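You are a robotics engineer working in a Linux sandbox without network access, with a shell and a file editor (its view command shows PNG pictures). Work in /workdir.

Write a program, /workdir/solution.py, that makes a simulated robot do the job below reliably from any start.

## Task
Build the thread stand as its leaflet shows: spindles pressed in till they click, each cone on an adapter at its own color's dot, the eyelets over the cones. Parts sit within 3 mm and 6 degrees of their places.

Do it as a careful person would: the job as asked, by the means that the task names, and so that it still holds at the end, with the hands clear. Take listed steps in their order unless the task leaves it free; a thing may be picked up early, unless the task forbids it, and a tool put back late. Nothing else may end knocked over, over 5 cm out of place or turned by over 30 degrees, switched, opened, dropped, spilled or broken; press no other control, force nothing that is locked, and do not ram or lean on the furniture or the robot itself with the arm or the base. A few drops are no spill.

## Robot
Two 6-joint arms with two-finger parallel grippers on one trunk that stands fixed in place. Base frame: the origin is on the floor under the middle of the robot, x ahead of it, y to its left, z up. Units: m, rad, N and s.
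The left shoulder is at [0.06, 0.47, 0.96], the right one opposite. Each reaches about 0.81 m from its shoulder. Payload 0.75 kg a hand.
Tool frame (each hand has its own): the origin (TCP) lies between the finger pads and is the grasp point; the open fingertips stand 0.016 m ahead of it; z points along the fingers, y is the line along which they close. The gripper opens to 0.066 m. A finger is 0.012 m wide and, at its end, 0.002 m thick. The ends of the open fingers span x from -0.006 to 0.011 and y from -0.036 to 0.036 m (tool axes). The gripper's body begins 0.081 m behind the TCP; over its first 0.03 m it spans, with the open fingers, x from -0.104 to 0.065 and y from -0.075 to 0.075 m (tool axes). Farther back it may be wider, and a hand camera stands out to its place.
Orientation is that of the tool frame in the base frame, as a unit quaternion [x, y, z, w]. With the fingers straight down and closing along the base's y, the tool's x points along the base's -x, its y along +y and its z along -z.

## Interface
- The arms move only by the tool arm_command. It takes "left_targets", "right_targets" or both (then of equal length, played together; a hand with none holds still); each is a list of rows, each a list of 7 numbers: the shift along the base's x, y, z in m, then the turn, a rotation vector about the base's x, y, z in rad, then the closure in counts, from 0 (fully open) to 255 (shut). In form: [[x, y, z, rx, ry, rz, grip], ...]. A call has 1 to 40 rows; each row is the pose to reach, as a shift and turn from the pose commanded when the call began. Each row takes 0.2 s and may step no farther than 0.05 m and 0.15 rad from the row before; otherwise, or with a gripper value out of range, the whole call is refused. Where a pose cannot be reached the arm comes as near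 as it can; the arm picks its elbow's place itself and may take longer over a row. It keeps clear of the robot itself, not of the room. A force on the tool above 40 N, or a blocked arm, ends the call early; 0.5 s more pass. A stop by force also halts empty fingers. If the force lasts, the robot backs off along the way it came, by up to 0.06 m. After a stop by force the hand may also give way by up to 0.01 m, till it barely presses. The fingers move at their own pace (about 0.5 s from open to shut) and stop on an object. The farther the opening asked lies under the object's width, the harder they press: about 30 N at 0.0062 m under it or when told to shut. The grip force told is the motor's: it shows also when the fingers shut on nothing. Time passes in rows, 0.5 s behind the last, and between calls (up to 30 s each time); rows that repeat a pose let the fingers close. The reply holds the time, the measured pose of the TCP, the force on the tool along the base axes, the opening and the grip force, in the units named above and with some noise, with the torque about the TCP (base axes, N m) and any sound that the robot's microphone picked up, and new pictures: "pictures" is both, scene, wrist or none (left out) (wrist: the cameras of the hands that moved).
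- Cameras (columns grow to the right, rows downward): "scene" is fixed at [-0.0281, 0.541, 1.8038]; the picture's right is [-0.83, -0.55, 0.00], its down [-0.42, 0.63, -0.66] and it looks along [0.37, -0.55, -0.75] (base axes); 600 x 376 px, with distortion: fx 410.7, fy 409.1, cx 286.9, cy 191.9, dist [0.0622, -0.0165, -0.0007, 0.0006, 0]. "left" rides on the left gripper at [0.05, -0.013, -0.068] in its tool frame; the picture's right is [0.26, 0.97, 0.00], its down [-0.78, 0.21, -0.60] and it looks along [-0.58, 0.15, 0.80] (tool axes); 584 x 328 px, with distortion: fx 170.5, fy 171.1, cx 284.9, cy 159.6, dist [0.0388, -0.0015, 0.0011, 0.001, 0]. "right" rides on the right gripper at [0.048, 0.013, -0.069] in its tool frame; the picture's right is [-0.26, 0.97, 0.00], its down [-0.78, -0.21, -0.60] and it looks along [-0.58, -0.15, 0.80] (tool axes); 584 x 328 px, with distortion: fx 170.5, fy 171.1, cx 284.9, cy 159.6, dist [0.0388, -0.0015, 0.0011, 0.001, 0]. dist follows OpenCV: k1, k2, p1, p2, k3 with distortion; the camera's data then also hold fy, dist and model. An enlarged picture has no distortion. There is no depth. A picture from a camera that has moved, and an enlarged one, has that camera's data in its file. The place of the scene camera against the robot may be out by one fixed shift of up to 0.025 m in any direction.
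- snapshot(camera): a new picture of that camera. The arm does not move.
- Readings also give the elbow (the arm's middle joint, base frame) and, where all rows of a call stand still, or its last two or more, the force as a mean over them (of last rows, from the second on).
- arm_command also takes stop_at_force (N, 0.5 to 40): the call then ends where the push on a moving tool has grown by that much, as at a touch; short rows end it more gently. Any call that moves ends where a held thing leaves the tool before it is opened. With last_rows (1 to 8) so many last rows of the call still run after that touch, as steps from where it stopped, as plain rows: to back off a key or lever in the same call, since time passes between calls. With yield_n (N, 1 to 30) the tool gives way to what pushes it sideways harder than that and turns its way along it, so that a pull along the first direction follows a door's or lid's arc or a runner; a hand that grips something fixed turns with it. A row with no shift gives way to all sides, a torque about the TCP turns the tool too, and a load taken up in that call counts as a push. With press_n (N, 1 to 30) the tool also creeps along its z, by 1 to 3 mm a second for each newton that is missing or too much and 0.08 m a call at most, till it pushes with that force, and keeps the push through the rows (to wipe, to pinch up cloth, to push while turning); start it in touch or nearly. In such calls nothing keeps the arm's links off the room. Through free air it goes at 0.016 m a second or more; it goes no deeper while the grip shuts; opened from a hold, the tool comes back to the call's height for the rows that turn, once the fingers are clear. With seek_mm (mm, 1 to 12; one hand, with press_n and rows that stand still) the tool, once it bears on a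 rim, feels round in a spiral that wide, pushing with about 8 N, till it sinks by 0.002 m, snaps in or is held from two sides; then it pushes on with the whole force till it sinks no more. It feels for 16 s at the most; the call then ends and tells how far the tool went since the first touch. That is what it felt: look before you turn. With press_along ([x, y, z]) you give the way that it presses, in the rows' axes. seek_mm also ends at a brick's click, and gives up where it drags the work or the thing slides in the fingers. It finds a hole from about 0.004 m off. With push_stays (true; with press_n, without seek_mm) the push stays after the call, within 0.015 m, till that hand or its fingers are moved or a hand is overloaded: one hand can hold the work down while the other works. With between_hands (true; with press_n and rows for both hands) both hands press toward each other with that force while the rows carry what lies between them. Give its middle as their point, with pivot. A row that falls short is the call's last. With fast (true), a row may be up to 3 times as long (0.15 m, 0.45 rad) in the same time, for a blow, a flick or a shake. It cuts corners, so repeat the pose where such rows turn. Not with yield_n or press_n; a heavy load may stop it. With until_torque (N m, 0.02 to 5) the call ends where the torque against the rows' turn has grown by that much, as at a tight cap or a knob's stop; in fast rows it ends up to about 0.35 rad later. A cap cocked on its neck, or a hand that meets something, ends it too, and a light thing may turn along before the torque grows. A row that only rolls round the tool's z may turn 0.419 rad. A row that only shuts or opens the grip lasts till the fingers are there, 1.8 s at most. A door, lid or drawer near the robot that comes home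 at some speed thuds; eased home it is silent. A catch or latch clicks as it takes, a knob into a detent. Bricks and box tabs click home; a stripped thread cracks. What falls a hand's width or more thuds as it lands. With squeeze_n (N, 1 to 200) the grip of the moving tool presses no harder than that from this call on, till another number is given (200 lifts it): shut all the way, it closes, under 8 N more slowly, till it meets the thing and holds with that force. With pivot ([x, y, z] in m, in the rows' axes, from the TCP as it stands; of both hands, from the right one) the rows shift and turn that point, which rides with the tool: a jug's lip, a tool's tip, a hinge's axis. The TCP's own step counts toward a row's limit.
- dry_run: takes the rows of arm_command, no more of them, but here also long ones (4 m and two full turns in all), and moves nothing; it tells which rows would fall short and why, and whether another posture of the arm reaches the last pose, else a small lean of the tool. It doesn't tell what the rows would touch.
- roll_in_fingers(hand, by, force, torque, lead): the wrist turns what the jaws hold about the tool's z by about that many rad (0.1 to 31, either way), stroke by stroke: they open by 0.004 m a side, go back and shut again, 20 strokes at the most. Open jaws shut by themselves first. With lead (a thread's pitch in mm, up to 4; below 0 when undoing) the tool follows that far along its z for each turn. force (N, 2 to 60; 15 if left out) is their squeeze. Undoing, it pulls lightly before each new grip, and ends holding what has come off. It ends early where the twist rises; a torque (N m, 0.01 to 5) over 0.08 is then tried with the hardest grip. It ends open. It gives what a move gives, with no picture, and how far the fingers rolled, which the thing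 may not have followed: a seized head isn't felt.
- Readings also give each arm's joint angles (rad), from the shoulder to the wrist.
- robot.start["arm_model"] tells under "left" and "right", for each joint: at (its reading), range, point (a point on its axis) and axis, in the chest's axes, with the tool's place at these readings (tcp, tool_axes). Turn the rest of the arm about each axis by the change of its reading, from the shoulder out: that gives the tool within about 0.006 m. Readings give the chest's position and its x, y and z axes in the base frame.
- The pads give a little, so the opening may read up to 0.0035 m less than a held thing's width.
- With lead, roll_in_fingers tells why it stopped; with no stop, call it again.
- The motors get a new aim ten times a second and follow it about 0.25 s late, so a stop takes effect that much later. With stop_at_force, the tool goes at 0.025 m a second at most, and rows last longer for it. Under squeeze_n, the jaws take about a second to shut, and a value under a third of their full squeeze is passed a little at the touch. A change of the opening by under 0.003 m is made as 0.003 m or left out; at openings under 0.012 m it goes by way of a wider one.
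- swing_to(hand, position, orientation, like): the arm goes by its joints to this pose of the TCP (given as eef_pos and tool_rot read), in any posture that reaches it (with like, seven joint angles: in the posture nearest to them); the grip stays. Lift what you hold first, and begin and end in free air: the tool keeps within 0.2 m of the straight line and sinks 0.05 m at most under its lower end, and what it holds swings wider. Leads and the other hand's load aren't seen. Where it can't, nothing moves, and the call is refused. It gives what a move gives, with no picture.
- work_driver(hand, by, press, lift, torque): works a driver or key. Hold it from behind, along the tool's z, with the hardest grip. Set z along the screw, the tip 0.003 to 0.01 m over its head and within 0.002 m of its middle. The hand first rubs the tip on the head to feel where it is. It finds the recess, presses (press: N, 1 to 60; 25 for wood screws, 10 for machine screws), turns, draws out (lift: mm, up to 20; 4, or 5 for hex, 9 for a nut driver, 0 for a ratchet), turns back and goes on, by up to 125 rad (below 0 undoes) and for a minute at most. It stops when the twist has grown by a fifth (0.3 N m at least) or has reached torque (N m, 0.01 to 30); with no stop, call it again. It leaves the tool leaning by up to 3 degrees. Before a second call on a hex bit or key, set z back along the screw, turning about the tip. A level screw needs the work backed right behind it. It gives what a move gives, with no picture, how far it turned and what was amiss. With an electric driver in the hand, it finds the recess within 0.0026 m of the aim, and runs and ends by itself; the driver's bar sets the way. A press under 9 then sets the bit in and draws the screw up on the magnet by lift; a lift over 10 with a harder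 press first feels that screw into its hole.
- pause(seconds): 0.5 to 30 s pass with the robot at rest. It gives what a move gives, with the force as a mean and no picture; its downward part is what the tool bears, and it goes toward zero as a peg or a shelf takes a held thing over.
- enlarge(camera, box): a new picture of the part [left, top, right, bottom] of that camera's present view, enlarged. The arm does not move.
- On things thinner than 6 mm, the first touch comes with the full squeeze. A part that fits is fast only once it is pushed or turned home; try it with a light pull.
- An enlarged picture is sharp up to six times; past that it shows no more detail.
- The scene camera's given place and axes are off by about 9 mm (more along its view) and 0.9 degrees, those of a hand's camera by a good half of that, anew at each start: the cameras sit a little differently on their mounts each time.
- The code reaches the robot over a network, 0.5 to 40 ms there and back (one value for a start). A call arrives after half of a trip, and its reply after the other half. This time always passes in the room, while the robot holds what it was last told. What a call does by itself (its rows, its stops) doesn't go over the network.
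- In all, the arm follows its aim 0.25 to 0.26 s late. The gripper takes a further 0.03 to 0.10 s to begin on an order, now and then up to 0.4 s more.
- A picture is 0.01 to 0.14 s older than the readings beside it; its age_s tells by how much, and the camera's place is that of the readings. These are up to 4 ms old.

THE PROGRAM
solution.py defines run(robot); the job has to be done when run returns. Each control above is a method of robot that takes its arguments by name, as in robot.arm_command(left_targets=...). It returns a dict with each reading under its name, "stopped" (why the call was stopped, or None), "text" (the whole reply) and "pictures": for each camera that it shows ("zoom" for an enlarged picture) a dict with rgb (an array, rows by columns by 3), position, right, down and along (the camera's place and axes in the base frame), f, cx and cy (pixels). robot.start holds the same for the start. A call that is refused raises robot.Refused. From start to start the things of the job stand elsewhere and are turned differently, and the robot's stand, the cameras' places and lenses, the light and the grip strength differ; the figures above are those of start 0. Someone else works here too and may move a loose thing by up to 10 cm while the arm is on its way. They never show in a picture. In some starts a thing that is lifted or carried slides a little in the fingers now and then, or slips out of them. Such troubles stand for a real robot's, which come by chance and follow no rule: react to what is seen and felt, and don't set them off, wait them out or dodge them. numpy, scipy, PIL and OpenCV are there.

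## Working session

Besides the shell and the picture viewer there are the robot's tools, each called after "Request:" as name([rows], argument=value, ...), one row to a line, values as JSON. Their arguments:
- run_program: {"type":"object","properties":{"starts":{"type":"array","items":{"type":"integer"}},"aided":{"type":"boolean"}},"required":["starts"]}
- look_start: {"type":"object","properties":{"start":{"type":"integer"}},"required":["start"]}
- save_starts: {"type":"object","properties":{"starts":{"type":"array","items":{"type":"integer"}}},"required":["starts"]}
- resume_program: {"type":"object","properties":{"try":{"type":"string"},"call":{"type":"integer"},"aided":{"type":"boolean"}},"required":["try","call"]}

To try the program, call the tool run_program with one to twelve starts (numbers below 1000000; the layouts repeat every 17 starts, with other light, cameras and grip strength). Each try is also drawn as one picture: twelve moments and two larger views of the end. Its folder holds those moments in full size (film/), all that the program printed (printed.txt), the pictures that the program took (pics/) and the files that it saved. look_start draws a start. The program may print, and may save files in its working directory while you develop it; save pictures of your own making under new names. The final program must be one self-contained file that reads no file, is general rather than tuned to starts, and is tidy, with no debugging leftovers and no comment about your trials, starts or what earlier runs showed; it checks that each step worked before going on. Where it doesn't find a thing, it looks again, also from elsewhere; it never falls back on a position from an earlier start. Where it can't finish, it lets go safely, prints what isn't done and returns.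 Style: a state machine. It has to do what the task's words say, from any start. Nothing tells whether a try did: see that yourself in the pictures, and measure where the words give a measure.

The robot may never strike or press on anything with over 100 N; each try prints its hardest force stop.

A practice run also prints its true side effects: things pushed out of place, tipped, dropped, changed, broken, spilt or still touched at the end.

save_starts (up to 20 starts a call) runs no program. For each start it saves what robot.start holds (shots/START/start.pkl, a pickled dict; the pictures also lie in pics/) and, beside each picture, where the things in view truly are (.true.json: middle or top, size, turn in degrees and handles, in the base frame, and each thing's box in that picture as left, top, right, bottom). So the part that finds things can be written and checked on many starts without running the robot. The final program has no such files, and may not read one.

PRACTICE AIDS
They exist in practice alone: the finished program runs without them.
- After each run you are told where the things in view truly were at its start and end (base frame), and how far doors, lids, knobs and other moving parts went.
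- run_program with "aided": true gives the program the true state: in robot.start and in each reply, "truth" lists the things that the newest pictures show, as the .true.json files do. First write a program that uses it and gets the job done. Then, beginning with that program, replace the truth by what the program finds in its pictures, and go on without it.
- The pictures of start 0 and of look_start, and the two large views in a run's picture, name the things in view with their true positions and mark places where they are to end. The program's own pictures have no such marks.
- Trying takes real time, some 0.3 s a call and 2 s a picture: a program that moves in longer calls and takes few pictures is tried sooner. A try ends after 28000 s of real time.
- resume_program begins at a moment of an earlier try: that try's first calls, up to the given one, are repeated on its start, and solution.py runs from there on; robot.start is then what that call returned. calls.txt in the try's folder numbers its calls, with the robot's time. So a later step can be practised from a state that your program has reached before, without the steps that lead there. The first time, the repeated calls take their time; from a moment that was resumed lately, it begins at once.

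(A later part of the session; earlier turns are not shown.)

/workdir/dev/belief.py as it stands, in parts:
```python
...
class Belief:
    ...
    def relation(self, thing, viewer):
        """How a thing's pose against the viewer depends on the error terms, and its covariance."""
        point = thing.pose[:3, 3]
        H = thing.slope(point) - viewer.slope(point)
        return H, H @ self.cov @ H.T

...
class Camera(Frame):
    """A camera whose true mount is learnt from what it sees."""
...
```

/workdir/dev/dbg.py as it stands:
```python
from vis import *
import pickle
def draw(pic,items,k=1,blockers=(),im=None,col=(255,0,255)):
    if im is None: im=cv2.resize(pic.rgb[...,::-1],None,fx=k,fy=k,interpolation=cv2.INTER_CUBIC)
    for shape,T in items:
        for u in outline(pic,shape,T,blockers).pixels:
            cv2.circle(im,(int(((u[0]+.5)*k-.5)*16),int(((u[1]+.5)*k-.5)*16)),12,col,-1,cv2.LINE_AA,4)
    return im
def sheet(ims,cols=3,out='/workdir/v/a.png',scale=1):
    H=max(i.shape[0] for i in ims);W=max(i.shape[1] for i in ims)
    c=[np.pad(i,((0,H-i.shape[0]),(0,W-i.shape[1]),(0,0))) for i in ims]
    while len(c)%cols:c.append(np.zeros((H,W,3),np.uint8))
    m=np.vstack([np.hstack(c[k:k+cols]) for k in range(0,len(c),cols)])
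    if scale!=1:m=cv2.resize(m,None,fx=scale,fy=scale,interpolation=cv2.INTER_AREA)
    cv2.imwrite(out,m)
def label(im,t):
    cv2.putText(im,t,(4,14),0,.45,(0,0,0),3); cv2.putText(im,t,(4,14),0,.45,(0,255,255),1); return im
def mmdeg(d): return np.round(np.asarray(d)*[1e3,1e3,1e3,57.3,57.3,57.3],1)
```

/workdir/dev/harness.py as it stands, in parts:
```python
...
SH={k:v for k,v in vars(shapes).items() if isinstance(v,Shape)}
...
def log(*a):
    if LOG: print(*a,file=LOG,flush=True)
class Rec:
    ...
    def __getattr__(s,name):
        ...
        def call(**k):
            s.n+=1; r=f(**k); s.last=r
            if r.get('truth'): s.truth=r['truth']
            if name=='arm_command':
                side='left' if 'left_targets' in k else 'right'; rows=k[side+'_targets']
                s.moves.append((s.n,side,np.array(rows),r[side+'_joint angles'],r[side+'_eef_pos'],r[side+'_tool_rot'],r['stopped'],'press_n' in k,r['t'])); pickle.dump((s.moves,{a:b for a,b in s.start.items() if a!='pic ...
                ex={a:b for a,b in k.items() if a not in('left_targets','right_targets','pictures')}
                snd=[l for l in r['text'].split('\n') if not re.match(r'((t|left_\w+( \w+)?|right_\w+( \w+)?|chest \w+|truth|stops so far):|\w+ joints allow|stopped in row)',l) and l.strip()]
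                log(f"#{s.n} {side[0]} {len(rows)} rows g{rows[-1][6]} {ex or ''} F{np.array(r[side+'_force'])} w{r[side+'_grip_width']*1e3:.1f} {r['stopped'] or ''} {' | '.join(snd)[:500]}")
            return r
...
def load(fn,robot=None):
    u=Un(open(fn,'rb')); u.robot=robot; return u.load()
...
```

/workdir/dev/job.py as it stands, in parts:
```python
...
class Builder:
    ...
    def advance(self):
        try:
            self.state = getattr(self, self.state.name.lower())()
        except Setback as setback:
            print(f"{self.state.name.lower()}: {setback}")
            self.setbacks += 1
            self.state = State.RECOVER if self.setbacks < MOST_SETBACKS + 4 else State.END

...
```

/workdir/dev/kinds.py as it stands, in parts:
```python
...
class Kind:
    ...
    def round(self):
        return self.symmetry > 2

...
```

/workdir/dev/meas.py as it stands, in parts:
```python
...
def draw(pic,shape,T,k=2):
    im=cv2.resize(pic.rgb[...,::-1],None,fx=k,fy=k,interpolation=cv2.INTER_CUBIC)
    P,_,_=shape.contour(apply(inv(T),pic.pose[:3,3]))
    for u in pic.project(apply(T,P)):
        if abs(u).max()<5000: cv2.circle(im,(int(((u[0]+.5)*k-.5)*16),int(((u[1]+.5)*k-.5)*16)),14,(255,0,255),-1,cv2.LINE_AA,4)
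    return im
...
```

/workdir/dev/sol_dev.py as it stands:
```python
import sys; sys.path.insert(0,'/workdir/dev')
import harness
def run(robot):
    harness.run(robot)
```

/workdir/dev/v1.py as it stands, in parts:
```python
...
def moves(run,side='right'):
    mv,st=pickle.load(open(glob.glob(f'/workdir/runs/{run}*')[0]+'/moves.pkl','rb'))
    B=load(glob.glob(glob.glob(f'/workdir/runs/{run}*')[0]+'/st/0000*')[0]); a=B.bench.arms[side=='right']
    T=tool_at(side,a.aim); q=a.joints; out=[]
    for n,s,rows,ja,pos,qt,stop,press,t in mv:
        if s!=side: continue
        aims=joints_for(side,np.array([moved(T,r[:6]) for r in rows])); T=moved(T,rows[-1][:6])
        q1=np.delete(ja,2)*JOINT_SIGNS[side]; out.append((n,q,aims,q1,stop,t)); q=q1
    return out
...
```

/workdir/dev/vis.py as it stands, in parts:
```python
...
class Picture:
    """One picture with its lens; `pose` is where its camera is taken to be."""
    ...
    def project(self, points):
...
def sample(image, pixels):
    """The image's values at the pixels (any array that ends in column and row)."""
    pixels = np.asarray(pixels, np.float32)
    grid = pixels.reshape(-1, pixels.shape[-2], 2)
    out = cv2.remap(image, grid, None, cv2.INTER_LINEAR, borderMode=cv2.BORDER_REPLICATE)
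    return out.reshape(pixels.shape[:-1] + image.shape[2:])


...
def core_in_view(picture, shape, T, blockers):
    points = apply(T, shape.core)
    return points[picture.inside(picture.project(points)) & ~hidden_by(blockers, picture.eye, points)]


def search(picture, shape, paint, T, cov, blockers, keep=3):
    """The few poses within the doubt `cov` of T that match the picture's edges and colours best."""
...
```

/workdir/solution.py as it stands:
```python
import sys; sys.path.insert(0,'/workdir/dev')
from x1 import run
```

Request:
resume_program(try="026_start170", call=37, aided=true)

```text
start 170: the program ran to its end; ended at 133 s after 39 calls; force stops 0; side effects: threads spindle3 is still touched; picture: runs/029_start170/film.png
truly, at the start (base frame, m): thread stand base middle [0.54, -0.229, 0.928], turned -80.0 degrees; cone adapter middle [0.544, -0.033, 0.922], turned -39.0 degrees; red thread cone middle [0.484, -0.613, 0.95], turned 161.0 degrees; cone adapter middle [0.424, -0.166, 0.922], turned 99.0 degrees; yellow thread cone middle [0.495, -0.42, 0.95], turned -93.0 degrees; cone adapter middle [0.429, -0.25, 0.922], turned 44.0 degrees; green thread cone middle [0.424, -0.451, 0.95], turned 1.0 degrees; cone adapter middle [0.395, -0.323, 0.922], turned -99.0 degrees; blue thread cone middle [0.491, -0.503, 0.95], turned -83.0 degrees; flat mast middle [0.414, -0.01, 0.994], turned -104.0 degrees; thread guide bar middle [0.594, -0.57, 0.917], turned -92.0 degrees; cone spindle middle [0.481, 0.269, 0.922], turned 104.0 degrees; cone spindle middle [0.511, 0.154, 0.922], turned -130.0 degrees; cone spindle middle [0.441, 0.099, 0.963], turned -104.0 degrees; cone spindle middle [0.427, 0.042, 0.963], turned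 -104.0 degrees; spindle rack middle [0.442, 0.104, 0.923], turned -104.0 degrees
truly, at the end (base frame, m): thread stand base middle [0.54, -0.229, 0.928], turned -80.0 degrees; cone adapter middle [0.544, -0.033, 0.922], turned -39.0 degrees; red thread cone middle [0.484, -0.613, 0.95], turned 161.0 degrees; cone adapter middle [0.424, -0.166, 0.922], turned 99.0 degrees; yellow thread cone middle [0.495, -0.42, 0.95], turned -93.0 degrees; cone adapter middle [0.429, -0.25, 0.922], turned 44.0 degrees; green thread cone middle [0.424, -0.451, 0.95], turned 1.0 degrees; cone adapter middle [0.395, -0.323, 0.922], turned -99.0 degrees; blue thread cone middle [0.491, -0.503, 0.95], turned -83.0 degrees; flat mast middle [0.414, -0.01, 0.994], turned -104.0 degrees; thread guide bar middle [0.594, -0.57, 0.917], turned -92.0 degrees; cone spindle middle [0.481, 0.269, 0.922], turned 104.0 degrees; cone spindle middle [0.511, 0.154, 0.922], turned -130.0 degrees; cone spindle middle [0.441, 0.099, 0.963], turned -104.0 degrees; cone spindle middle [0.506, -0.137, 1.013], turned -112.0 degrees; thimble middle [0.59, -0.02, 0.92], turned 90.0 degrees
```

```bash
cat /workdir/runs/029_start170/x.txt
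```

```text
[0.899, 0.41, 0.0, 1.607, -1.201, 0.895, 1.663] [0.5055, -0.1435, 0.9773] [0.028, 0.873, -0.046, 0.486]
up [  0.0 -19.0 -54.0  63.0  35.0 -101.0] [  1.6   1.9  22.0] [-12.3   8.6   1.8]
bigstep [ -5.0 -43.0 -64.0  67.0  32.0 -111.0] [  3.8   1.4  38.1] [  9.3  -7.5   3.3]
bigstep [ -4.0 -43.0 -64.0  63.0  34.0 -108.0] [  3.2   2.0  38.6] [ 10.1 -12.1   1.7]
bigstep [ -5.0 -43.0 -61.0  61.0  32.0 -103.0] [  3.3   0.7  37.8] [ 12.9 -10.5   0.8]
bigstep [ -4.0 -45.0 -61.0  56.0  32.0 -96.0] [  3.3   1.3  38.9] [ 13.7 -15.1  -0.8]
bigstep [ -4.0 -45.0 -64.0  67.0  35.0 -106.0] [  3.2   1.2  39.4] [ 13.9 -10.6  -1.0]
bigstep [ -4.0 -45.0 -55.0  56.0  32.0 -97.0] [  2.9   0.9  37.6] [ 10.9 -14.9  -0.0]
wiggle0.03 [ -4.0 -45.0 -61.0  61.0  34.0 -108.0] [  3.1   0.8  38.8] [ 10.1 -12.1   1.7]
wiggle0.03 [ -4.0 -45.0 -62.0  61.0  34.0 -106.0] [  3.1   1.3  39.5] [ 10.0 -14.8   1.7]
wiggle0.03 [ -4.0 -45.0 -62.0  58.0  28.0 -106.0] [  3.6   1.7  39.5] [ 11.5 -14.8   7.1]
wiggle0.03 [ -4.0 -45.0 -64.0  61.0  32.0 -106.0] [  3.4   1.7  40.0] [ 14.4 -15.0   1.9]
wiggle0.03 [ -5.0 -43.0 -62.0  61.0  32.0 -106.0] [  3.7   1.0  38.9] [ 11.1 -12.2  -0.1]
wiggle0.03 [ -5.0 -43.0 -62.0  61.0  32.0 -108.0] [  3.5   1.3  39.0] [  9.1 -12.0   3.4]
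wiggle0.06 [ -4.0 -43.0 -62.0  58.0  35.0 -103.0] [  3.3   1.2  39.3] [  9.2 -14.9  -1.0]
wiggle0.06 [ -4.0 -43.0 -64.0  65.0  35.0 -115.0] [  3.0   1.5  38.7] [  3.8 -10.0   4.9]
wiggle0.06 [ -4.0 -43.0 -61.0  60.0  30.0 -106.0] [  3.3   1.5  38.0] [  8.2 -11.9   5.1]
wiggle0.06 [ -5.0 -43.0 -62.0  63.0  30.0 -113.0] [  3.6   1.4  38.5] [  7.2 -11.8   6.9]
wiggle0.06 [ -5.0 -43.0 -61.0  60.0  32.0 -104.0] [  3.5   0.7  38.3] [  9.2 -14.9  -1.0]
wiggle0.06 [ -4.0 -43.0 -61.0  61.0  30.0 -110.0] [  3.3   1.2  38.2] [  7.2 -11.8   6.9]
j5 2 [ -4.0 -43.0 -61.0  65.0  35.0 -115.0] [  2.8   0.5  37.3] [  2.2  -7.2   3.9]
j5 4 [ -4.0 -43.0 -61.0  61.0  39.0 -111.0] [  2.8   0.0  37.4] [ -0.5  -9.9   0.2]
j5 6 [ -4.0 -43.0 -59.0  54.0  39.0 -101.0] [  3.3  -0.1  38.3] [  4.0 -14.7  -3.9]
j5 8 [ -4.0 -43.0 -59.0  61.0  39.0 -110.0] [  2.8  -0.1  37.0] [  0.5 -10.0  -1.5]
j5 10 [ -4.0 -43.0 -59.0  60.0  40.0 -106.0] [  2.9  -0.5  37.2] [  1.4 -11.8  -3.2]
j5 12 [ -4.0 -43.0 -59.0  60.0  44.0 -115.0] [  2.6  -1.0  37.3] [ -8.4  -9.6  -1.9]
j5 14 [ -2.0 -43.0 -59.0  60.0  47.0 -101.0] [  2.4  -1.4  37.1] [  2.5 -13.0  -9.5]
j5 16 [ -2.0 -43.0 -59.0  60.0  44.0 -110.0] [  2.4  -0.9  37.0] [ -3.8  -9.9  -6.2]
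j5 18 [ -2.0 -42.0 -59.0  61.0  53.0 -110.0] [  2.0  -2.4  36.6] [ -7.0  -8.2 -12.7]
j5 20 [ -2.0 -42.0 -59.0  60.0  56.0 -106.0] [  2.3  -3.2  36.9] [ -6.9 -10.0 -17.1]
j4 2 [ -2.0 -42.0 -59.0  60.0  54.0 -108.0] [  2.3  -2.7  36.8] [ -7.1  -9.9 -12.6]
j4 4 [ -2.0 -42.0 -59.0  61.0  49.0 -111.0] [  2.1  -1.9  36.3] [ -7.1  -5.3  -8.3]
j4 6 [ -2.0 -42.0 -59.0  63.0  54.0 -103.0] [  1.8  -2.8  36.0] [ -1.2  -5.9 -18.7]
j4 8 [ -2.0 -42.0 -59.0  67.0  53.0 -104.0] [  1.3  -2.2  35.3] [ -0.4  -4.1 -16.1]
j4 10 [ -2.0 -42.0 -59.0  70.0  54.0 -110.0] [  1.0  -2.4  34.8] [ -3.0  -1.2 -15.4]
j4 12 [ -2.0 -42.0 -59.0  68.0  56.0 -103.0] [  1.2  -3.3  35.1] [ -0.2  -4.2 -20.6]
j4 14 [ -2.0 -42.0 -59.0  68.0  58.0 -104.0] [  1.1  -3.3  34.9] [ -2.9  -4.1 -19.8]
j4 16 [ -2.0 -42.0 -59.0  72.0  56.0 -103.0] [  1.0  -2.8  34.7] [  2.6  -1.7 -21.4]
j4 18 [ -2.0 -42.0 -59.0  74.0  58.0 -104.0] [  0.7  -3.1  34.3] [  2.7   0.1 -21.5]
j4 20 [ -2.0 -42.0 -59.0  74.0  60.0 -101.0] [  0.6  -3.3  34.2] [  4.6  -0.1 -25.0]
```

```bash
cd /workdir/dev; cp sol_dev.py ../solution.py; python - <<'E'
import cv2,glob
from dbg import sheet
fs=[('177',41),('177',534),('177',549),('178',93),('178',107),('178',221),('183',349),('170',555),('170',561)]
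ims=[]
for r,n in fs:
    g=[f for f in sorted(glob.glob(f'/workdir/runs/026_start{r}/ov/*.jpg')) if int(f[-7:-4])<=n and len(f.split('/')[-1])==7]
    ims.append(cv2.imread(g[-1]))
sheet(ims,3,scale=1.0)
E
grep -n "#\(39\|40\|41\) " /workdir/runs/026_start177/log.txt | cut -c1-150
```

```text
108:#39 r 28 rows g0  F[ 2.2  0.3 -0.1] w66.0  
110:#40 r 2 rows g158  F[1.9 0.6 0.2] w25.6  
111:   #41 right spindle FAILED
```

View /workdir/v/a.png

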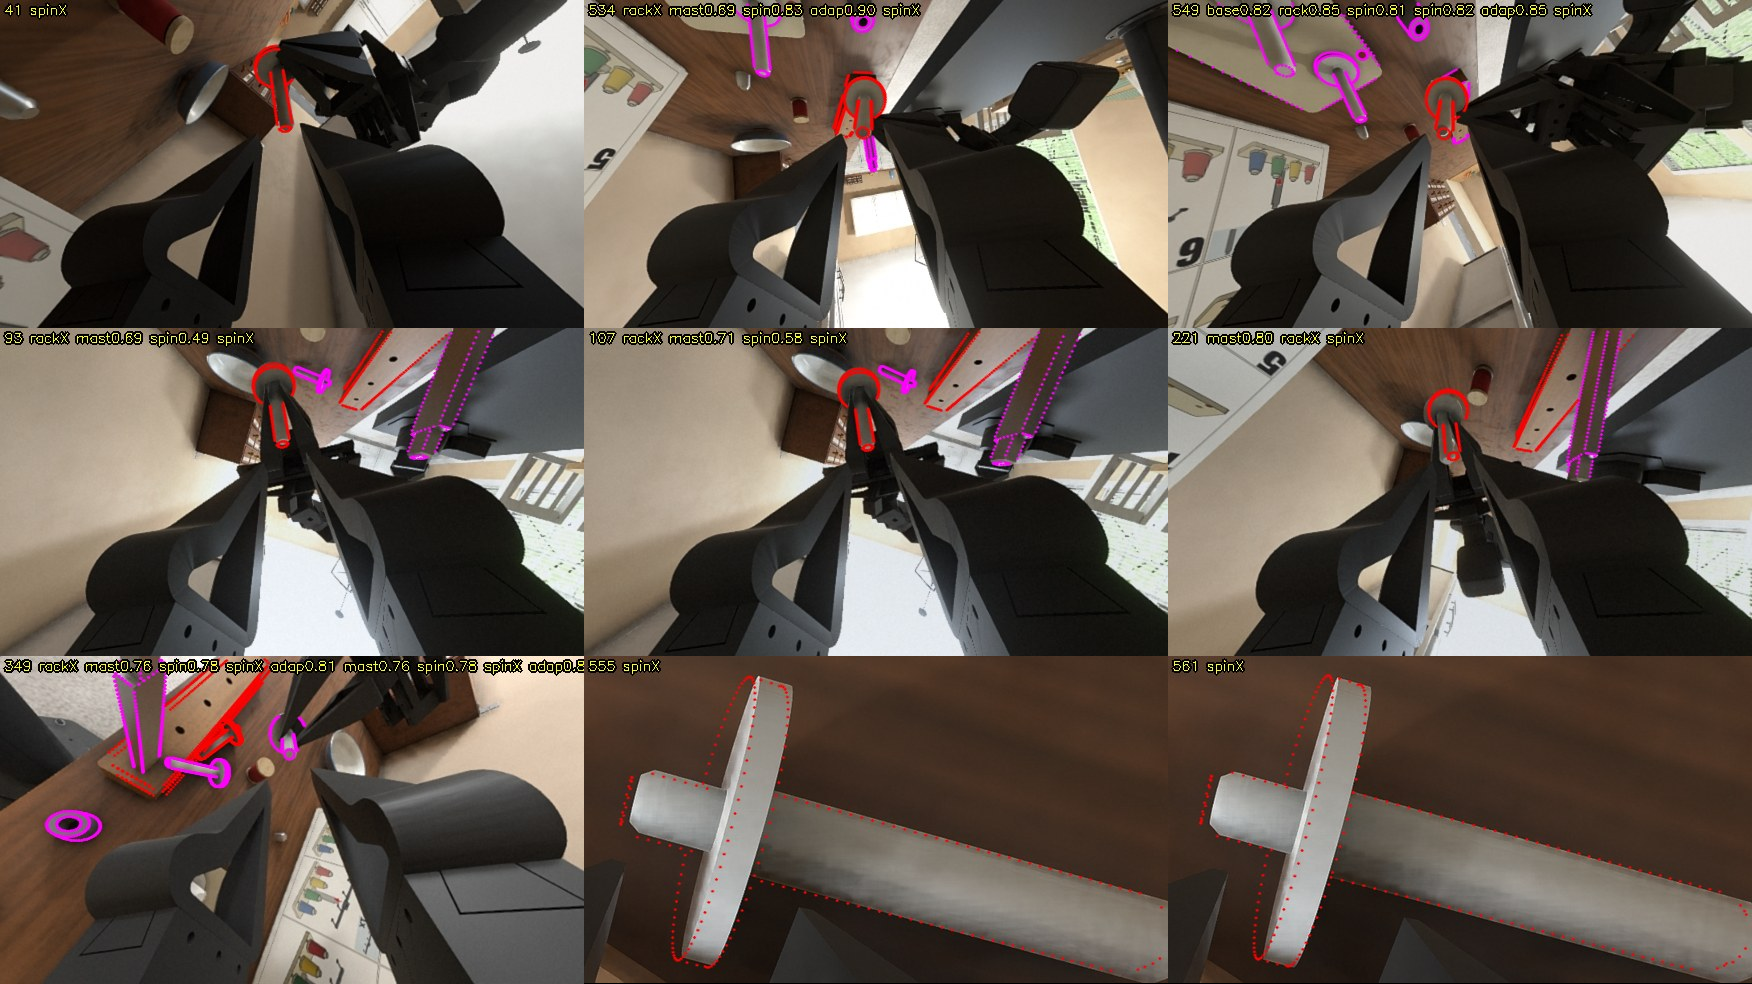

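```bash
cd /workdir/runs/026_start177; ls pics | head -12; ls pics | wc -l; cat pics/041*.json | head -c 900; echo; sed -n 38,43p calls.txt | cut -c1-200; du -sh /workdir/runs; df -h /workdir | tail -1; cat /workdir/dev/dbg.py
```

```text
000_left.json
000_left.png
000_right.json
000_right.png
000_scene.json
000_scene.png
001_left.json
001_left.png
002_zoom.json
002_zoom.png
005_right.json
005_right.png
622

38 123.3 s enlarge
39 129.8 s arm_command
40 130.9 s arm_command
41 130.9 s snapshot
42 131.2 s snapshot
43 131.2 s enlarge
5.4G	/workdir/runs
/dev/vda        252G  7.4G   74G  10% /
from vis import *
import pickle
def draw(pic,items,k=1,blockers=(),im=None,col=(255,0,255)):
    if im is None: im=cv2.resize(pic.rgb[...,::-1],None,fx=k,fy=k,interpolation=cv2.INTER_CUBIC)
    for shape,T in items:
        for u in outline(pic,shape,T,blockers).pixels:
            cv2.circle(im,(int(((u[0]+.5)*k-.5)*16),int(((u[1]+.5)*k-.5)*16)),12,col,-1,cv2.LINE_AA,4)
    return im
def sheet(ims,cols=3,out='/workdir/v/a.png',scale=1):
    H=max(i.shape[0] for i in ims);W=max(i.shape[1] for i in ims)
    c=[np.pad(i,((0,H-i.shape[0]),(0,W-i.shape[1]),(0,0))) for i in ims]
    while len(c)%cols:c.append(np.zeros((H,W,3),np.uint8))
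    m=np.vstack([np.hstack(c[k:k+cols]) for k in range(0,len(c),cols)])
    if scale!=1:m=cv2.resize(m,None,fx=scale,fy=scale,interpolation=cv2.INTER_AREA)
    cv2.imwrite(out,m)
def label(im,t):
    cv2.putText(im,t,(4,14),0,.45,(0,0,0),3); cv2.putText(im,t,(4,14),0,.45,(0,255,255),1); return im
def mmdeg(d): return np.round(np.asarray(d)*[1e3,1e3,1e3,57.3,57.3,57.3],1)cat: 'pics/041*.json': No such file or directory
```

```bash
cd /workdir/runs/026_start177; ls pics | sed -n 7,70p | grep png | tr '\n' ' '; echo; cat pics/001_left.json | tr -d ' \n' | head -c 900; echo; cat pics/002_zoom.json | tr -d ' \n' | head -c 900; echo; head -48 calls.txt | awk '{printf "%s:%s ",$1,$4}'; grep -c "snapshot\|enlarge" calls.txt; ls pics | tail -3
```

```text
001_left.png 002_zoom.png 005_right.png 006_zoom.png 008_scene.png 009_zoom.png 010_zoom.png 011_zoom.png 012_zoom.png 013_zoom.png 014_zoom.png 019_zoom.png 021_zoom.png 026_zoom.png 029_zoom.png 031_zoom.png 037_left.png 039_zoom.png 044_zoom.png 047_zoom.png 051_right.png 052_scene.png 053_zoom.png 054_zoom.png 055_zoom.png 056_zoom.png 057_zoom.png 058_zoom.png 059_zoom.png 065_zoom.png 069_right.png 071_zoom.png 
{"position":[0.2343,0.0602,1.1918],"right":[-0.252,0.9675,0.0223],"down":[0.7836,0.1905,0.5913],"along":[0.5678,0.1664,-0.8062],"f":170.5,"cx":284.9,"cy":159.6,"fy":171.1,"dist":[0.0388,-0.0015,0.0011,0.001,0],"model":"radial","age_s":0.03}
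{"position":[0.2338,0.061,1.1915],"right":[-0.2517,0.9674,0.0264],"down":[0.7848,0.1881,0.5905],"along":[0.5663,0.1693,-0.8067],"f":701.5,"cx":303.9,"cy":190.7,"age_s":0.032}
1:snapshot 2:enlarge 3:arm_command 4:snapshot 5:enlarge 6:arm_command 7:snapshot 8:enlarge 9:enlarge 10:enlarge 11:enlarge 12:enlarge 13:enlarge 14:arm_command 15:arm_command 16:enlarge 17:arm_command 18:enlarge 19:arm_command 20:arm_command 21:arm_command 22:enlarge 23:arm_command 24:enlarge 25:arm_command 26:enlarge 27:arm_command 28:arm_command 29:arm_command 30:snapshot 31:arm_command 32:enlarge 33:arm_command 34:arm_command 35:arm_command 36:enlarge 37:arm_command 38:enlarge 39:arm_command 40:arm_command 41:snapshot 42:snapshot 43:enlarge 44:enlarge 45:enlarge 46:enlarge 47:enlarge 48:enlarge 308
660_zoom.png
661_zoom.json
661_zoom.png
```

```bash
cd /workdir/dev; cat > rp.py <<'E'
"""offline replay of recorded runs: replay(run,call) -> builder positioned at the state that holds that call"""
from harness import *
import harness,json
class Diverged(Exception): pass
class Replay(Rec):
    def __init__(s,d,n):
        s.d=d; s.n=n; s.Refused=Diverged
        s.calls={int(l.split()[0]):l.split()[3] for l in open(d+'/calls.txt') if l[0].isdigit()}
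        pics=sorted((f for f in glob.glob(d+'/pics/*.png') if '/000_' not in f),key=lambda f:int(f.split('/')[-1].split('_')[0]))
        s.pics=dict(zip([k for k,v in s.calls.items() if v!='arm_command'],pics))
        s.moves={m[0]:m for m in pickle.load(open(d+'/moves.pkl','rb'))[0]}
        s.lines={int(m[1]):(float(m[2])*1e-3,m[3]) for l in open(d+'/log.txt') if (m:=re.match(r'#(\d+) \w \d+ rows.* w(\S+) (.*)',l))}
    def data(s,n):
        f=s.pics[n]; return dict(json.load(open(f[:-4]+'.json')),rgb=cv2.imread(f)[...,::-1])
    def arm_command(s,**k):
        s.n+=1
        if s.n not in s.moves: raise Diverged(s.n)
        m=s.moves[s.n]; w,t=s.lines[s.n]
        return {m[1]+'_joint angles':m[3],m[1]+'_grip_width':w,m[1]+'_force':[0,0,0],'stopped':m[6],'text':t.strip()}
    def snapshot(s,camera,box=None):
        s.n+=1
        if s.n not in s.pics: raise Diverged(s.n)
        return {'pictures':{camera:s.data(s.n),'zoom':s.data(s.n)}}
    enlarge=snapshot
def rdir(run): return sorted(glob.glob(f'/workdir/runs/{run}*'))[0]
def states(run):
    out={}
    for f in sorted(glob.glob(rdir(run)+'/st/*.pkl'),key=os.path.getmtime): out[int(f.split('/')[-1][:4])]=f
    return out
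def at(run,call):
    S=states(run); n=max(k for k in S if k<call); R=Replay(rdir(run),n); return load(S[n],R),R
CASES=[]
def hook(R):
    def measure(s,picture,thing,blockers,seen=None):
        picture.pose=s.pose; H,doubt=s.belief.relation(thing,s); doubt=1.5*doubt+thing.kind.model_doubt; T=thing.pose; P=s.pose
        f=M0(s,picture,thing,blockers,seen)
        if seen is None and picture.width<700: CASES.append(dict(run=R.d,n=R.n,cam=s.name,P=P,cast=picture.cast.copy(),kind=thing.kind,T=T,doubt=doubt,blockers=[b for b in blockers],ok=bool(f),on=type(thing.parent).__name__))
        return f
    Camera.measure=measure
M0=Camera.measure
def cases(run,call):
    B,R=at(run,call); hook(R); CASES.clear()
    try: B.advance()
    except Diverged as e: print('diverged',e)
    return list(CASES)
_R={}
def picture(c):
    if c['run'] not in _R: _R[c['run']]=Replay(c['run'],0)
    p=Picture(_R[c['run']].data(c['n'])); p.pose=c['P']; p.cast=c['cast']; return p
def refit(c,p=None,k=1):
    p=p or picture(c); f=fit(p,c['kind'].shape,c['kind'].paint,c['T'],c['doubt']*k,c['blockers']); d=gap(f.pose,c['T'])
    return p,f,d@np.linalg.solve(c['doubt']*k,d)
def show(c,p,f,chi):
    im=draw(p,[(c['kind'].shape,c['T'])],blockers=c['blockers'],col=(0,0,255)); im=draw(p,[(c['kind'].shape,f.pose)],blockers=c['blockers'],im=im,col=(0,255,0))
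    return label(im,f"{c['run'][-3:]}#{c['n']} {c['kind'].name} {c['ok']} sh{f.share:.2f} cov{f.cover:.2f} sup{f.support:.0f} chi{chi:.0f}")
E
cat > f1.py <<'E'
from rp import *
def one(run):
    S=sorted(states(run)); fails={max(k for k in S if k<int(m[1])) for l in open(rdir(run)+'/log.txt') if (m:=re.match(r' +#(\d+) \w+ (base|spindle|adapter|mast|bar|\w+ cone) FAILED',l))}
    out=[]
    for n in sorted(fails):
        if re.search('SURVEY|RECOVER',states(run)[n]): continue
        out+=[c for c in cases(run,n+1) if not c['ok']]
    for c in out: c['blockers']=[(pickle.loads(pickle.dumps(s)) if not any(s is v for v in SH.values()) else s,T) for s,T in c['blockers']]
    pickle.dump([dict(c,kind=c['kind'].name) for c in out],open(f'../data/cases_{run}.pkl','wb')); print(run,len(out),flush=True)
if __name__=='__main__':
    from multiprocessing import Pool
    with Pool(2) as P: P.map(one,[f'026_start{n}' for n in (170,171,172,173,177,178,181,183,185)],1)
E
timeout 570 python f1.py 2>&1 | tail -30
```

```text
pick: the adapter is not where it was
line_up: the mast is not in the hand as it was
line_up: the mast does not go on
line_up: the mast does not go on
line_up: the mast does not go on
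026_start172 207
hand_over: the spindle is not where it was
hand_over: the spindle is not where it was
hand_over: the spindle is not where it was
check_seat: the bar is not home
press_home: the bar is not where it was
press_home: the bar is not where it was
check_seat: the bar is not home
026_start178 20
026_start181 15
hand_over: the spindle is not where it was
hand_over: the spindle is not where it was
hand_over: the spindle is not where it was
hand_over: the spindle is not where it was
hand_over: the spindle is not where it was
hand_over: the spindle is not where it was
026_start177 8
press_home: the mast is not where it was
press_home: the mast is not where it was
press_home: the mast is not where it was
026_start183 37
pick: the mast is not where it was
pick: the mast is not where it was
check_seat: the mast is not on its seat
026_start185 5
```

```bash
cd /workdir/dev; python lg.py 026_start170 940 1100 | cut -c1-700; python lg.py 026_start171 470 640 | cut -c1-900;  python lg.py 026_start172 460 610 | cut -c1-900; python lg.py 026_start183 700 860 | cut -c1-700
```

```text
/workdir/runs/026_start170  | 962 PRESS P6:1.0 -0.4/0.6 | 968 CHECK 2.4/0.2
969 PICK bar R:h19 w32/42 l30 c3.5 t0 | 979 LINE_ s27.6/3.2 26.8/4.8 22.5/0.2 14.9/1.7 | 988 PRESS P5:1.2 14.5/3.3 P10:6.5 7.8/3.5 P16:8.9 xrmast -0.5/1.2 | 998 CHECK -3.7/0.3 !! check_seat: the bar is not home
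999 RECOV | 999 PRESS R:h19 w32/42 l29 c3.5 t1 P5:2.7 xrmast -3.1/1.0 | 1013 CHECK -3.5/0.3 !! check_seat: the bar is not home
1014 RECOV
1014 SURVE | 1036 PRESS R:h19 w32/42 l29 c3.5 t1 P5:2.6 xrmast -1.3/2.5 | 1050 CHECK -3.4/0.4 !! check_seat: the bar is not home
1051 RECOV
1051 SURVE | 1073 PRESS R:h19 w32/42 l29 c3.5 t1 P5:1.8 xrmast -2.3/1.1 | 1087 CHECK -3.5/0.3 !! check_seat: the bar is not home
1088 RECOV
1088 SURVE
/workdir/runs/026_start171  | 471 PRESS P4:0.3 0.1/1.2 | 477 CHECK 0.2/0.6
478 PICK mast R:h99 w24/38 l-45 c1.5 t0 | 488 LINE_ !! line_up: there is no free way for the right hand
488 RECOV | 496 LINE_ s46.4/4.3 46.5/4.4 xrmast xrmast 33.1/4.6 47.0/2.9 xrmast xrmast 38.7/0.7 xrmast xrmast 24.9/1.1 xrmast 44.7/72.3 xrmast 40.9/16.1 xrbase xrmast 17.7/23.5 xrmast xrmast 5.2/41.4 xrmast xrmast 2.8/45.1 xrmast -11.6/89.3 xrmast xrmast 15.8/31.1 xrbase xrmast xrmast 7.7/27.8 xrmast xrmast 11.4/37.0 xrbase xrmast xrmast 23.0/34.4 xrbase xrmast xrmast 17.1/32.5 xrbase xrmast xrmast 12.5/29.5 xrbase xrmast xrmast 21.2/33.0 xrmast xrmast 6.1/37.6 xrmast xrmast 22.2/31.3 xrbase xrmast xrmast 13.2/29.1 xrmast xrmast 7.7/30.4 xrbase xrmast xrmast 16.4/30.4 xrmast 47.7/55.4 <559 right hand out of reach, approached as far as the arm can: row 24 (row> xrmast xrmast -9.1/40.1 xrbase xrmast xrmast 3.1/40.6 -31.8/84.4 -4.9/40.4 -10.2/36.4 | 572 PRESS P6:0.4 xrmast -29.5/36.9 | 578 CHECK 0.0/0.0 xsmast s0.0/0.0 xrmast 0.0/0.0 xsmast s0.0/0.0 !! check_seat: the mast is not on its sea
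584 RECOV
584 SURVE xsmast xrmast xrmast
607 PICK mast R:h102 w8/22 l-45 c2.7 t88 xrmast xrmast !! pick: the mast is not where it was
612 RECOV
613 SURVE xsmast xrmast xrmast
635 PICK mast R:h102 w8/22 l-45 c2.7 t89 xrmast xrmast !! pick: the mast is not where it was
638 RECOV
638 SURVE xsmast xrmast
/workdir/runs/026_start172  | 461 PRESS P4:0.5 -0.1/1.6 | 467 CHECK -0.1/1.0
468 PICK mast R:h99 w24/38 l-45 c1.3 t0 | 477 LINE_ xrmast xrmast xrmast xrmast xrmast !! line_up: the mast is not in the hand as it was
480 RECOV xsleaf xsthim xrmast xrmast xrmast xrmast xrmast | 490 SET_D !! set_down: there is no room to lay the mast down
490 RECOV xsthim | 497 SET_D !! set_down: there is no room to lay the mast down
497 RECOV xsthim xsthim xrmast xrmast xrmast | 506 LINE_ xrmast xrmast xsmast s41.7/60.4 49.8/62.6 xrmast xrmast 32.9/2.1 xrmast xrmast 36.7/1.2 xrmast xrmast 36.3/2.6 xrmast xrmast 21.2/3.1 xrmast xrmast 33.4/3.1 xrmast xrmast 35.3/1.7 xrmast xrmast 33.3/0.9 xrmast xrmast 23.1/0.5 xrmast xrmast 32.8/2.9 xrmast xrmast 36.2/1.8 xrmast xrmast 37.4/1.9 xrmast xrmast 24.4/1.4 xrmast xrmast 34.4/1.3 xrmast xrmast 33.9/2.8 xrmast xrmast 30.2/0.7 xrmast xrmast 27.7/2.2 xrmast xrmast 35.8/2.0 xrmast xrmast 35.1/2.0 xrmast xrmast 35.4/1.6 xrmast xrmast 25.3/3.7 xrmast xrmast 37.9/3.2 xrmast xrmast 32.3/1.3 xrmast xrmast 31.4/3.6 xrmast xrmast 27.3/1.1 xrmast xrmast 35.3/0.7 xrmast xrmast 35.2/2.8 xrmast xrmast 36.1/2.8 xrmast xrmast 23.0/0.9 xrmast xrmast 36.0/1.8 xrmast xrmast 34.6/4.0 xrmast xrmast 36.1/2.6 xrmast xrmast 28.3/0.8 !! line_up: the mast does not go on
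592 RECOV xsthim | 600 SET_D !! set_down: there is no room to lay the mast down
600 RECOV xsthim xrmast xrmast xrmast | 609 LINE_ xrmast xrmast s71.1/76.9 xrbase xrmast 73.1/81.7 xrmast xrmast 25.2/16.8 xrmast xrmast 35.9/1.4 xrmast xrmast 35.0/1.3 xrmast xrmast 27.7/1.8 xrmast xrmast 39.0/3.6 xrmast xrmast 34.8/1.5 xrmast xrmast 34.5/0.9 xrmast xrmast 24.4/1.6 xrmast xrmast 34.9/1.1 xrmast xrmast 36.0/1.4 xrmast xrmast 33.3/1.3 xrmast xrmast 27.7/1.8 xrmast xrmast 34.8/1.9 xrmast xrmast 35.2/1.8 xrmast xrmast 35.0/2.7 xrmast xrmast 26.4/1.6 xrmast xrmast 38.3/2.6 xrmast xrmast 34.1/1.5 xrmast xrmast 29.9/3.9 xrmast xrmast 25.0/1.5 xrmast xrmast 35.3/0.7 xrmast xrmast 34.4/1.3 xrmast xrmast 33.3/2.1 xrmast xrmast 25.8/0.5 xrmast xrmast 34.2/3.6 xrmast xrmast 35.2/2.8 xrmast xrmast 35.3/3.1 xrmast xrmast 26.1/2.6 xrmast xrmast 35.7/1.9 xrmast xrmast 36.0/2.8 xrmast xrmast 35.5/3.1 xrmast xrmast 24.7/2.2 !! line_up: the mast does not go on
/workdir/runs/026_start183  | 702 LINE_ s75.1/1.6 75.2/1.6 64.7/0.9 64.0/1.5 64.0/1.5 54.0/0.8 | 715 PRESS P4:0.1 0.1/0.6 | 721 CHECK 0.2/0.4
722 PICK mast R:h78 w24/38 l15 c1.7 t0 xrblue xrmast | 731 LINE_ s42.7/5.9 42.8/5.9 37.6/1.3 33.2/2.9 35.7/1.4 27.8/0.3 | 744 PRESS P6:3.0 -0.4/0.9 | 750 CHECK 9.4/0.1 !! check_seat: the mast is not home
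751 RECOV | 753 PRESS R:h80 w24/38 l15 c1.7 t1 xrmast !! press_home: the mast is not where it was
756 RECOV
758 SURVE xsthim xlspoo xrmast | 780 PRESS R:h80 w24/38 l15 c1.7 t0 xrmast !! press_home: the mast is not where it was
783 RECOV
785 SURVE xsthim xlthim | 807 PRESS R:h80 w24/38 l15 c1.7 t0 xrmast !! press_home: the mast is not where it was
810 RECOV
812 SURVE xsthim | 834 PRESS R:h80 w24/38 l15 c1.7 t0 P6:0.0 10.2/0.9 P12:0.9 9.7/0.8 P18:0.7 8.8/1.2 P24:0.2 8.6/0.9 | 856 CHECK 8.8/0.4 !! check_seat: the mast is not home
857 RECOV
859 SURVE xsthim xlthim xrmast
```

```bash
cd /workdir/dev; ls ../data/cases*; python - <<'E'
import cv2,glob
from dbg import sheet
fs=[('170',968),('170',969),('170',999),('171',499),('171',503),('171',510),('172',475),('172',480),('172',515),('183',733),('183',751),('183',756)]
ims=[]
for r,n in fs:
    g=[f for f in sorted(glob.glob(f'/workdir/runs/026_start{r}/ov/*.jpg')) if int(f[-7:-4])<=n and len(f.split('/')[-1])==7]
    ims.append(cv2.imread(g[-1]))
sheet(ims,3,scale=1.0)
E
```

```text
../data/cases_026_start170.pkl
../data/cases_026_start171.pkl
../data/cases_026_start172.pkl
../data/cases_026_start173.pkl
../data/cases_026_start177.pkl
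../data/cases_026_start178.pkl
../data/cases_026_start181.pkl
../data/cases_026_start183.pkl
../data/cases_026_start185.pkl
```

View /workdir/v/a.png

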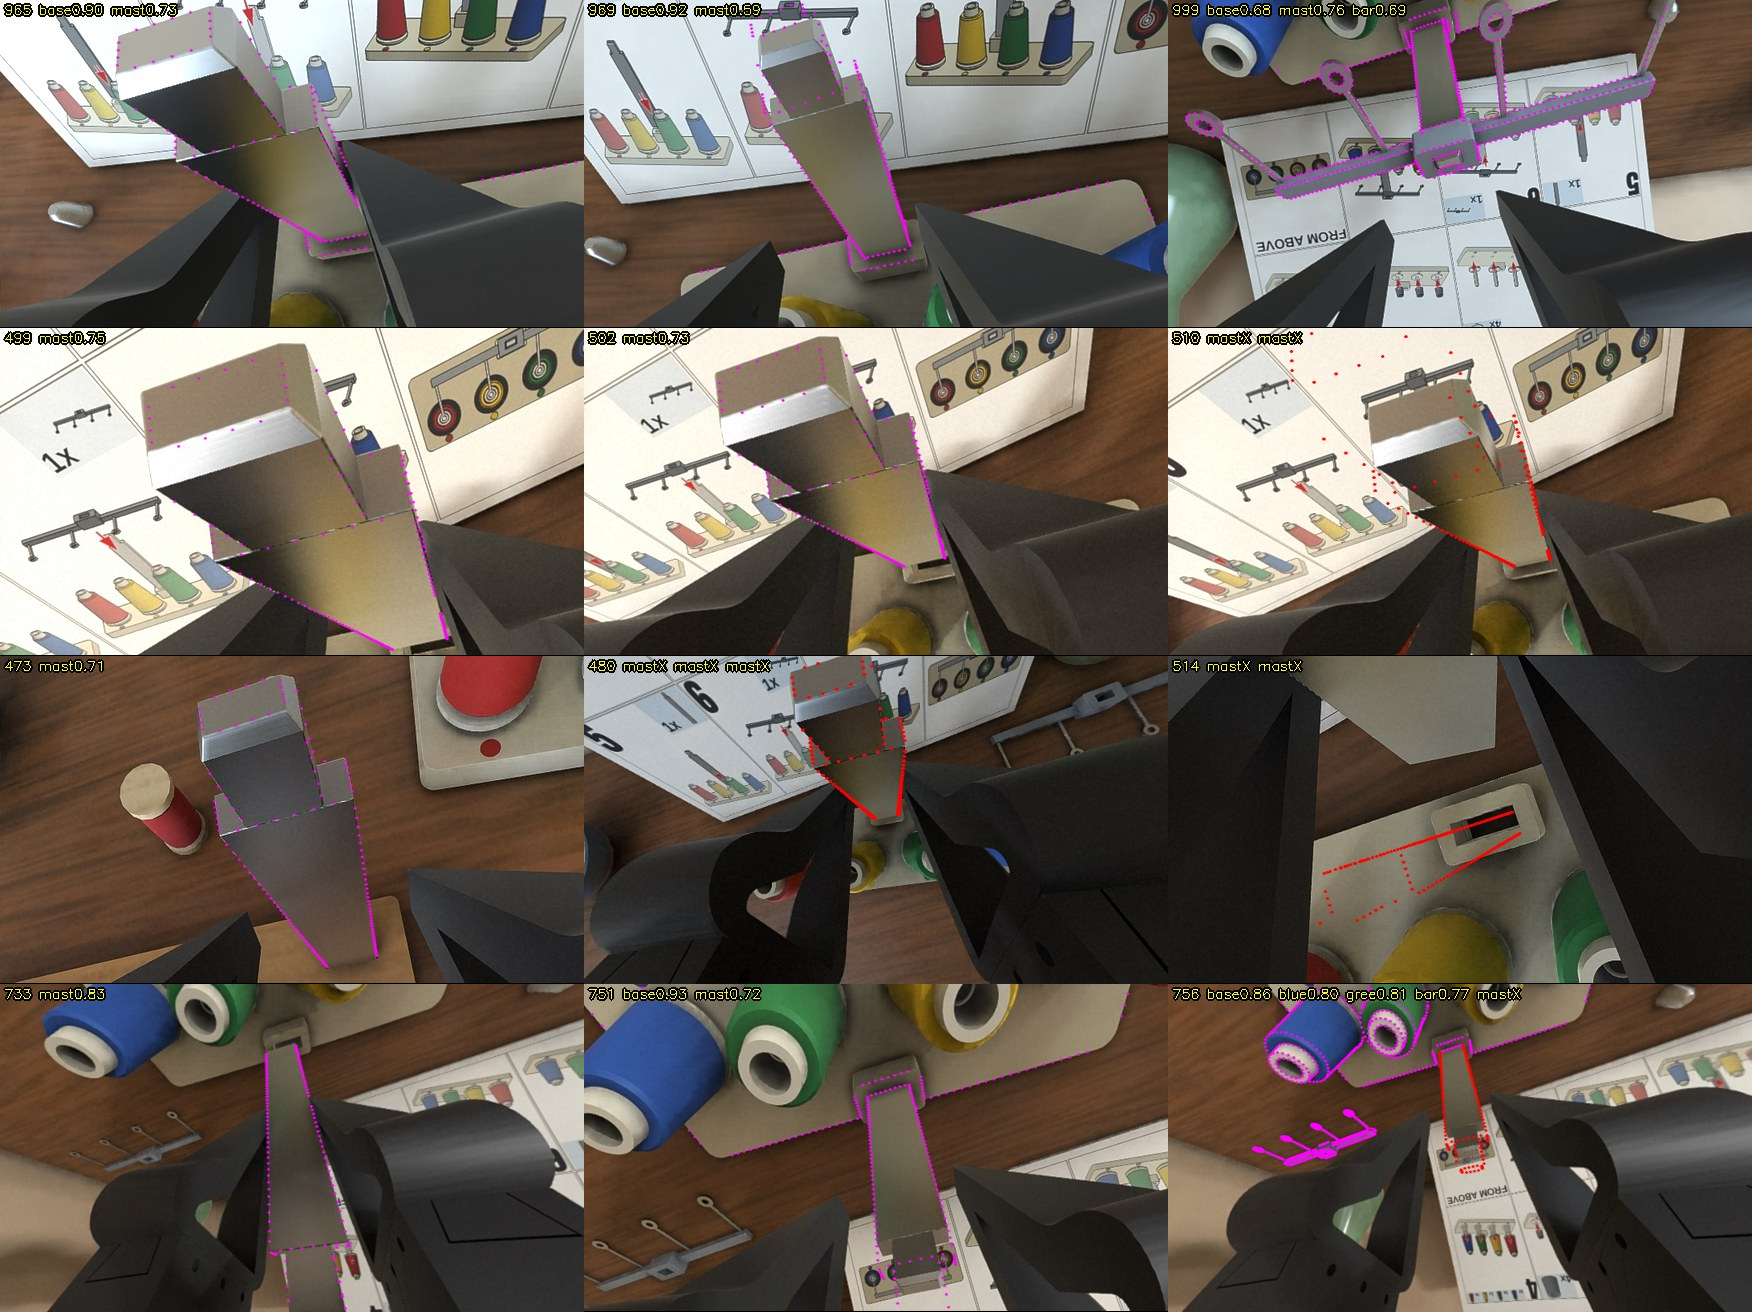

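```bash
cd /workdir/dev; cat > f2.py <<'E'
from rp import *
def allcases():
    C=[]
    for f in sorted(glob.glob('../data/cases_*.pkl')):
        seen=set()
        for c in pickle.load(open(f,'rb')):
            if (c['n'],c['kind']) in seen: continue
            seen.add((c['n'],c['kind'])); c['kind']=KINDS[c['kind']]; C.append(c)
    return C
if __name__=='__main__':
    last=None
    for c in allcases():
        if c['kind'].name in('rack',) or c['run'][-3:]=='172' and c['n']>520 or c['run'][-3:]=='171' and c['n']>512: continue
        p,f,chi=refit(c); core=core_in_view(p,c['kind'].shape,f.pose,c['blockers'])
        tone=np.median(sample(p.tone,p.project(core)),0)-p.cast if len(core) else 0
        print(c['run'][-3:],c['n'],c['cam'][0],c['kind'].name,c['on'][:4],f"sh{f.share:.2f} cov{f.cover:.2f} sup{f.support:.0f} chi{chi:.0f} core{len(core)}",np.round(tone,2))
E
python f2.py | column -c 200
```

```text
bash: column: command not found
Traceback (most recent call last):
  File "/workdir/dev/f2.py", line 16, in <module>
    print(c['run'][-3:],c['n'],c['cam'][0],c['kind'].name,c['on'][:4],f"sh{f.share:.2f} cov{f.cover:.2f} sup{f.support:.0f} chi{chi:.0f} core{len(core)}",np.round(tone,2))
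    ~~~~~^^^^^^^^^^^^^^^^^^^^^^^^^^^^^^^^^^^^^^^^^^^^^^^^^^^^^^^^^^^^^^^^^^^^^^^^^^^^^^^^^^^^^^^^^^^^^^^^^^^^^^^^^^^^^^^^^^^^^^^^^^^^^^^^^^^^^^^^^^^^^^^^^^^^^^^^^^^^^^^^^^
BrokenPipeError: [Errno 32] Broken pipe
```

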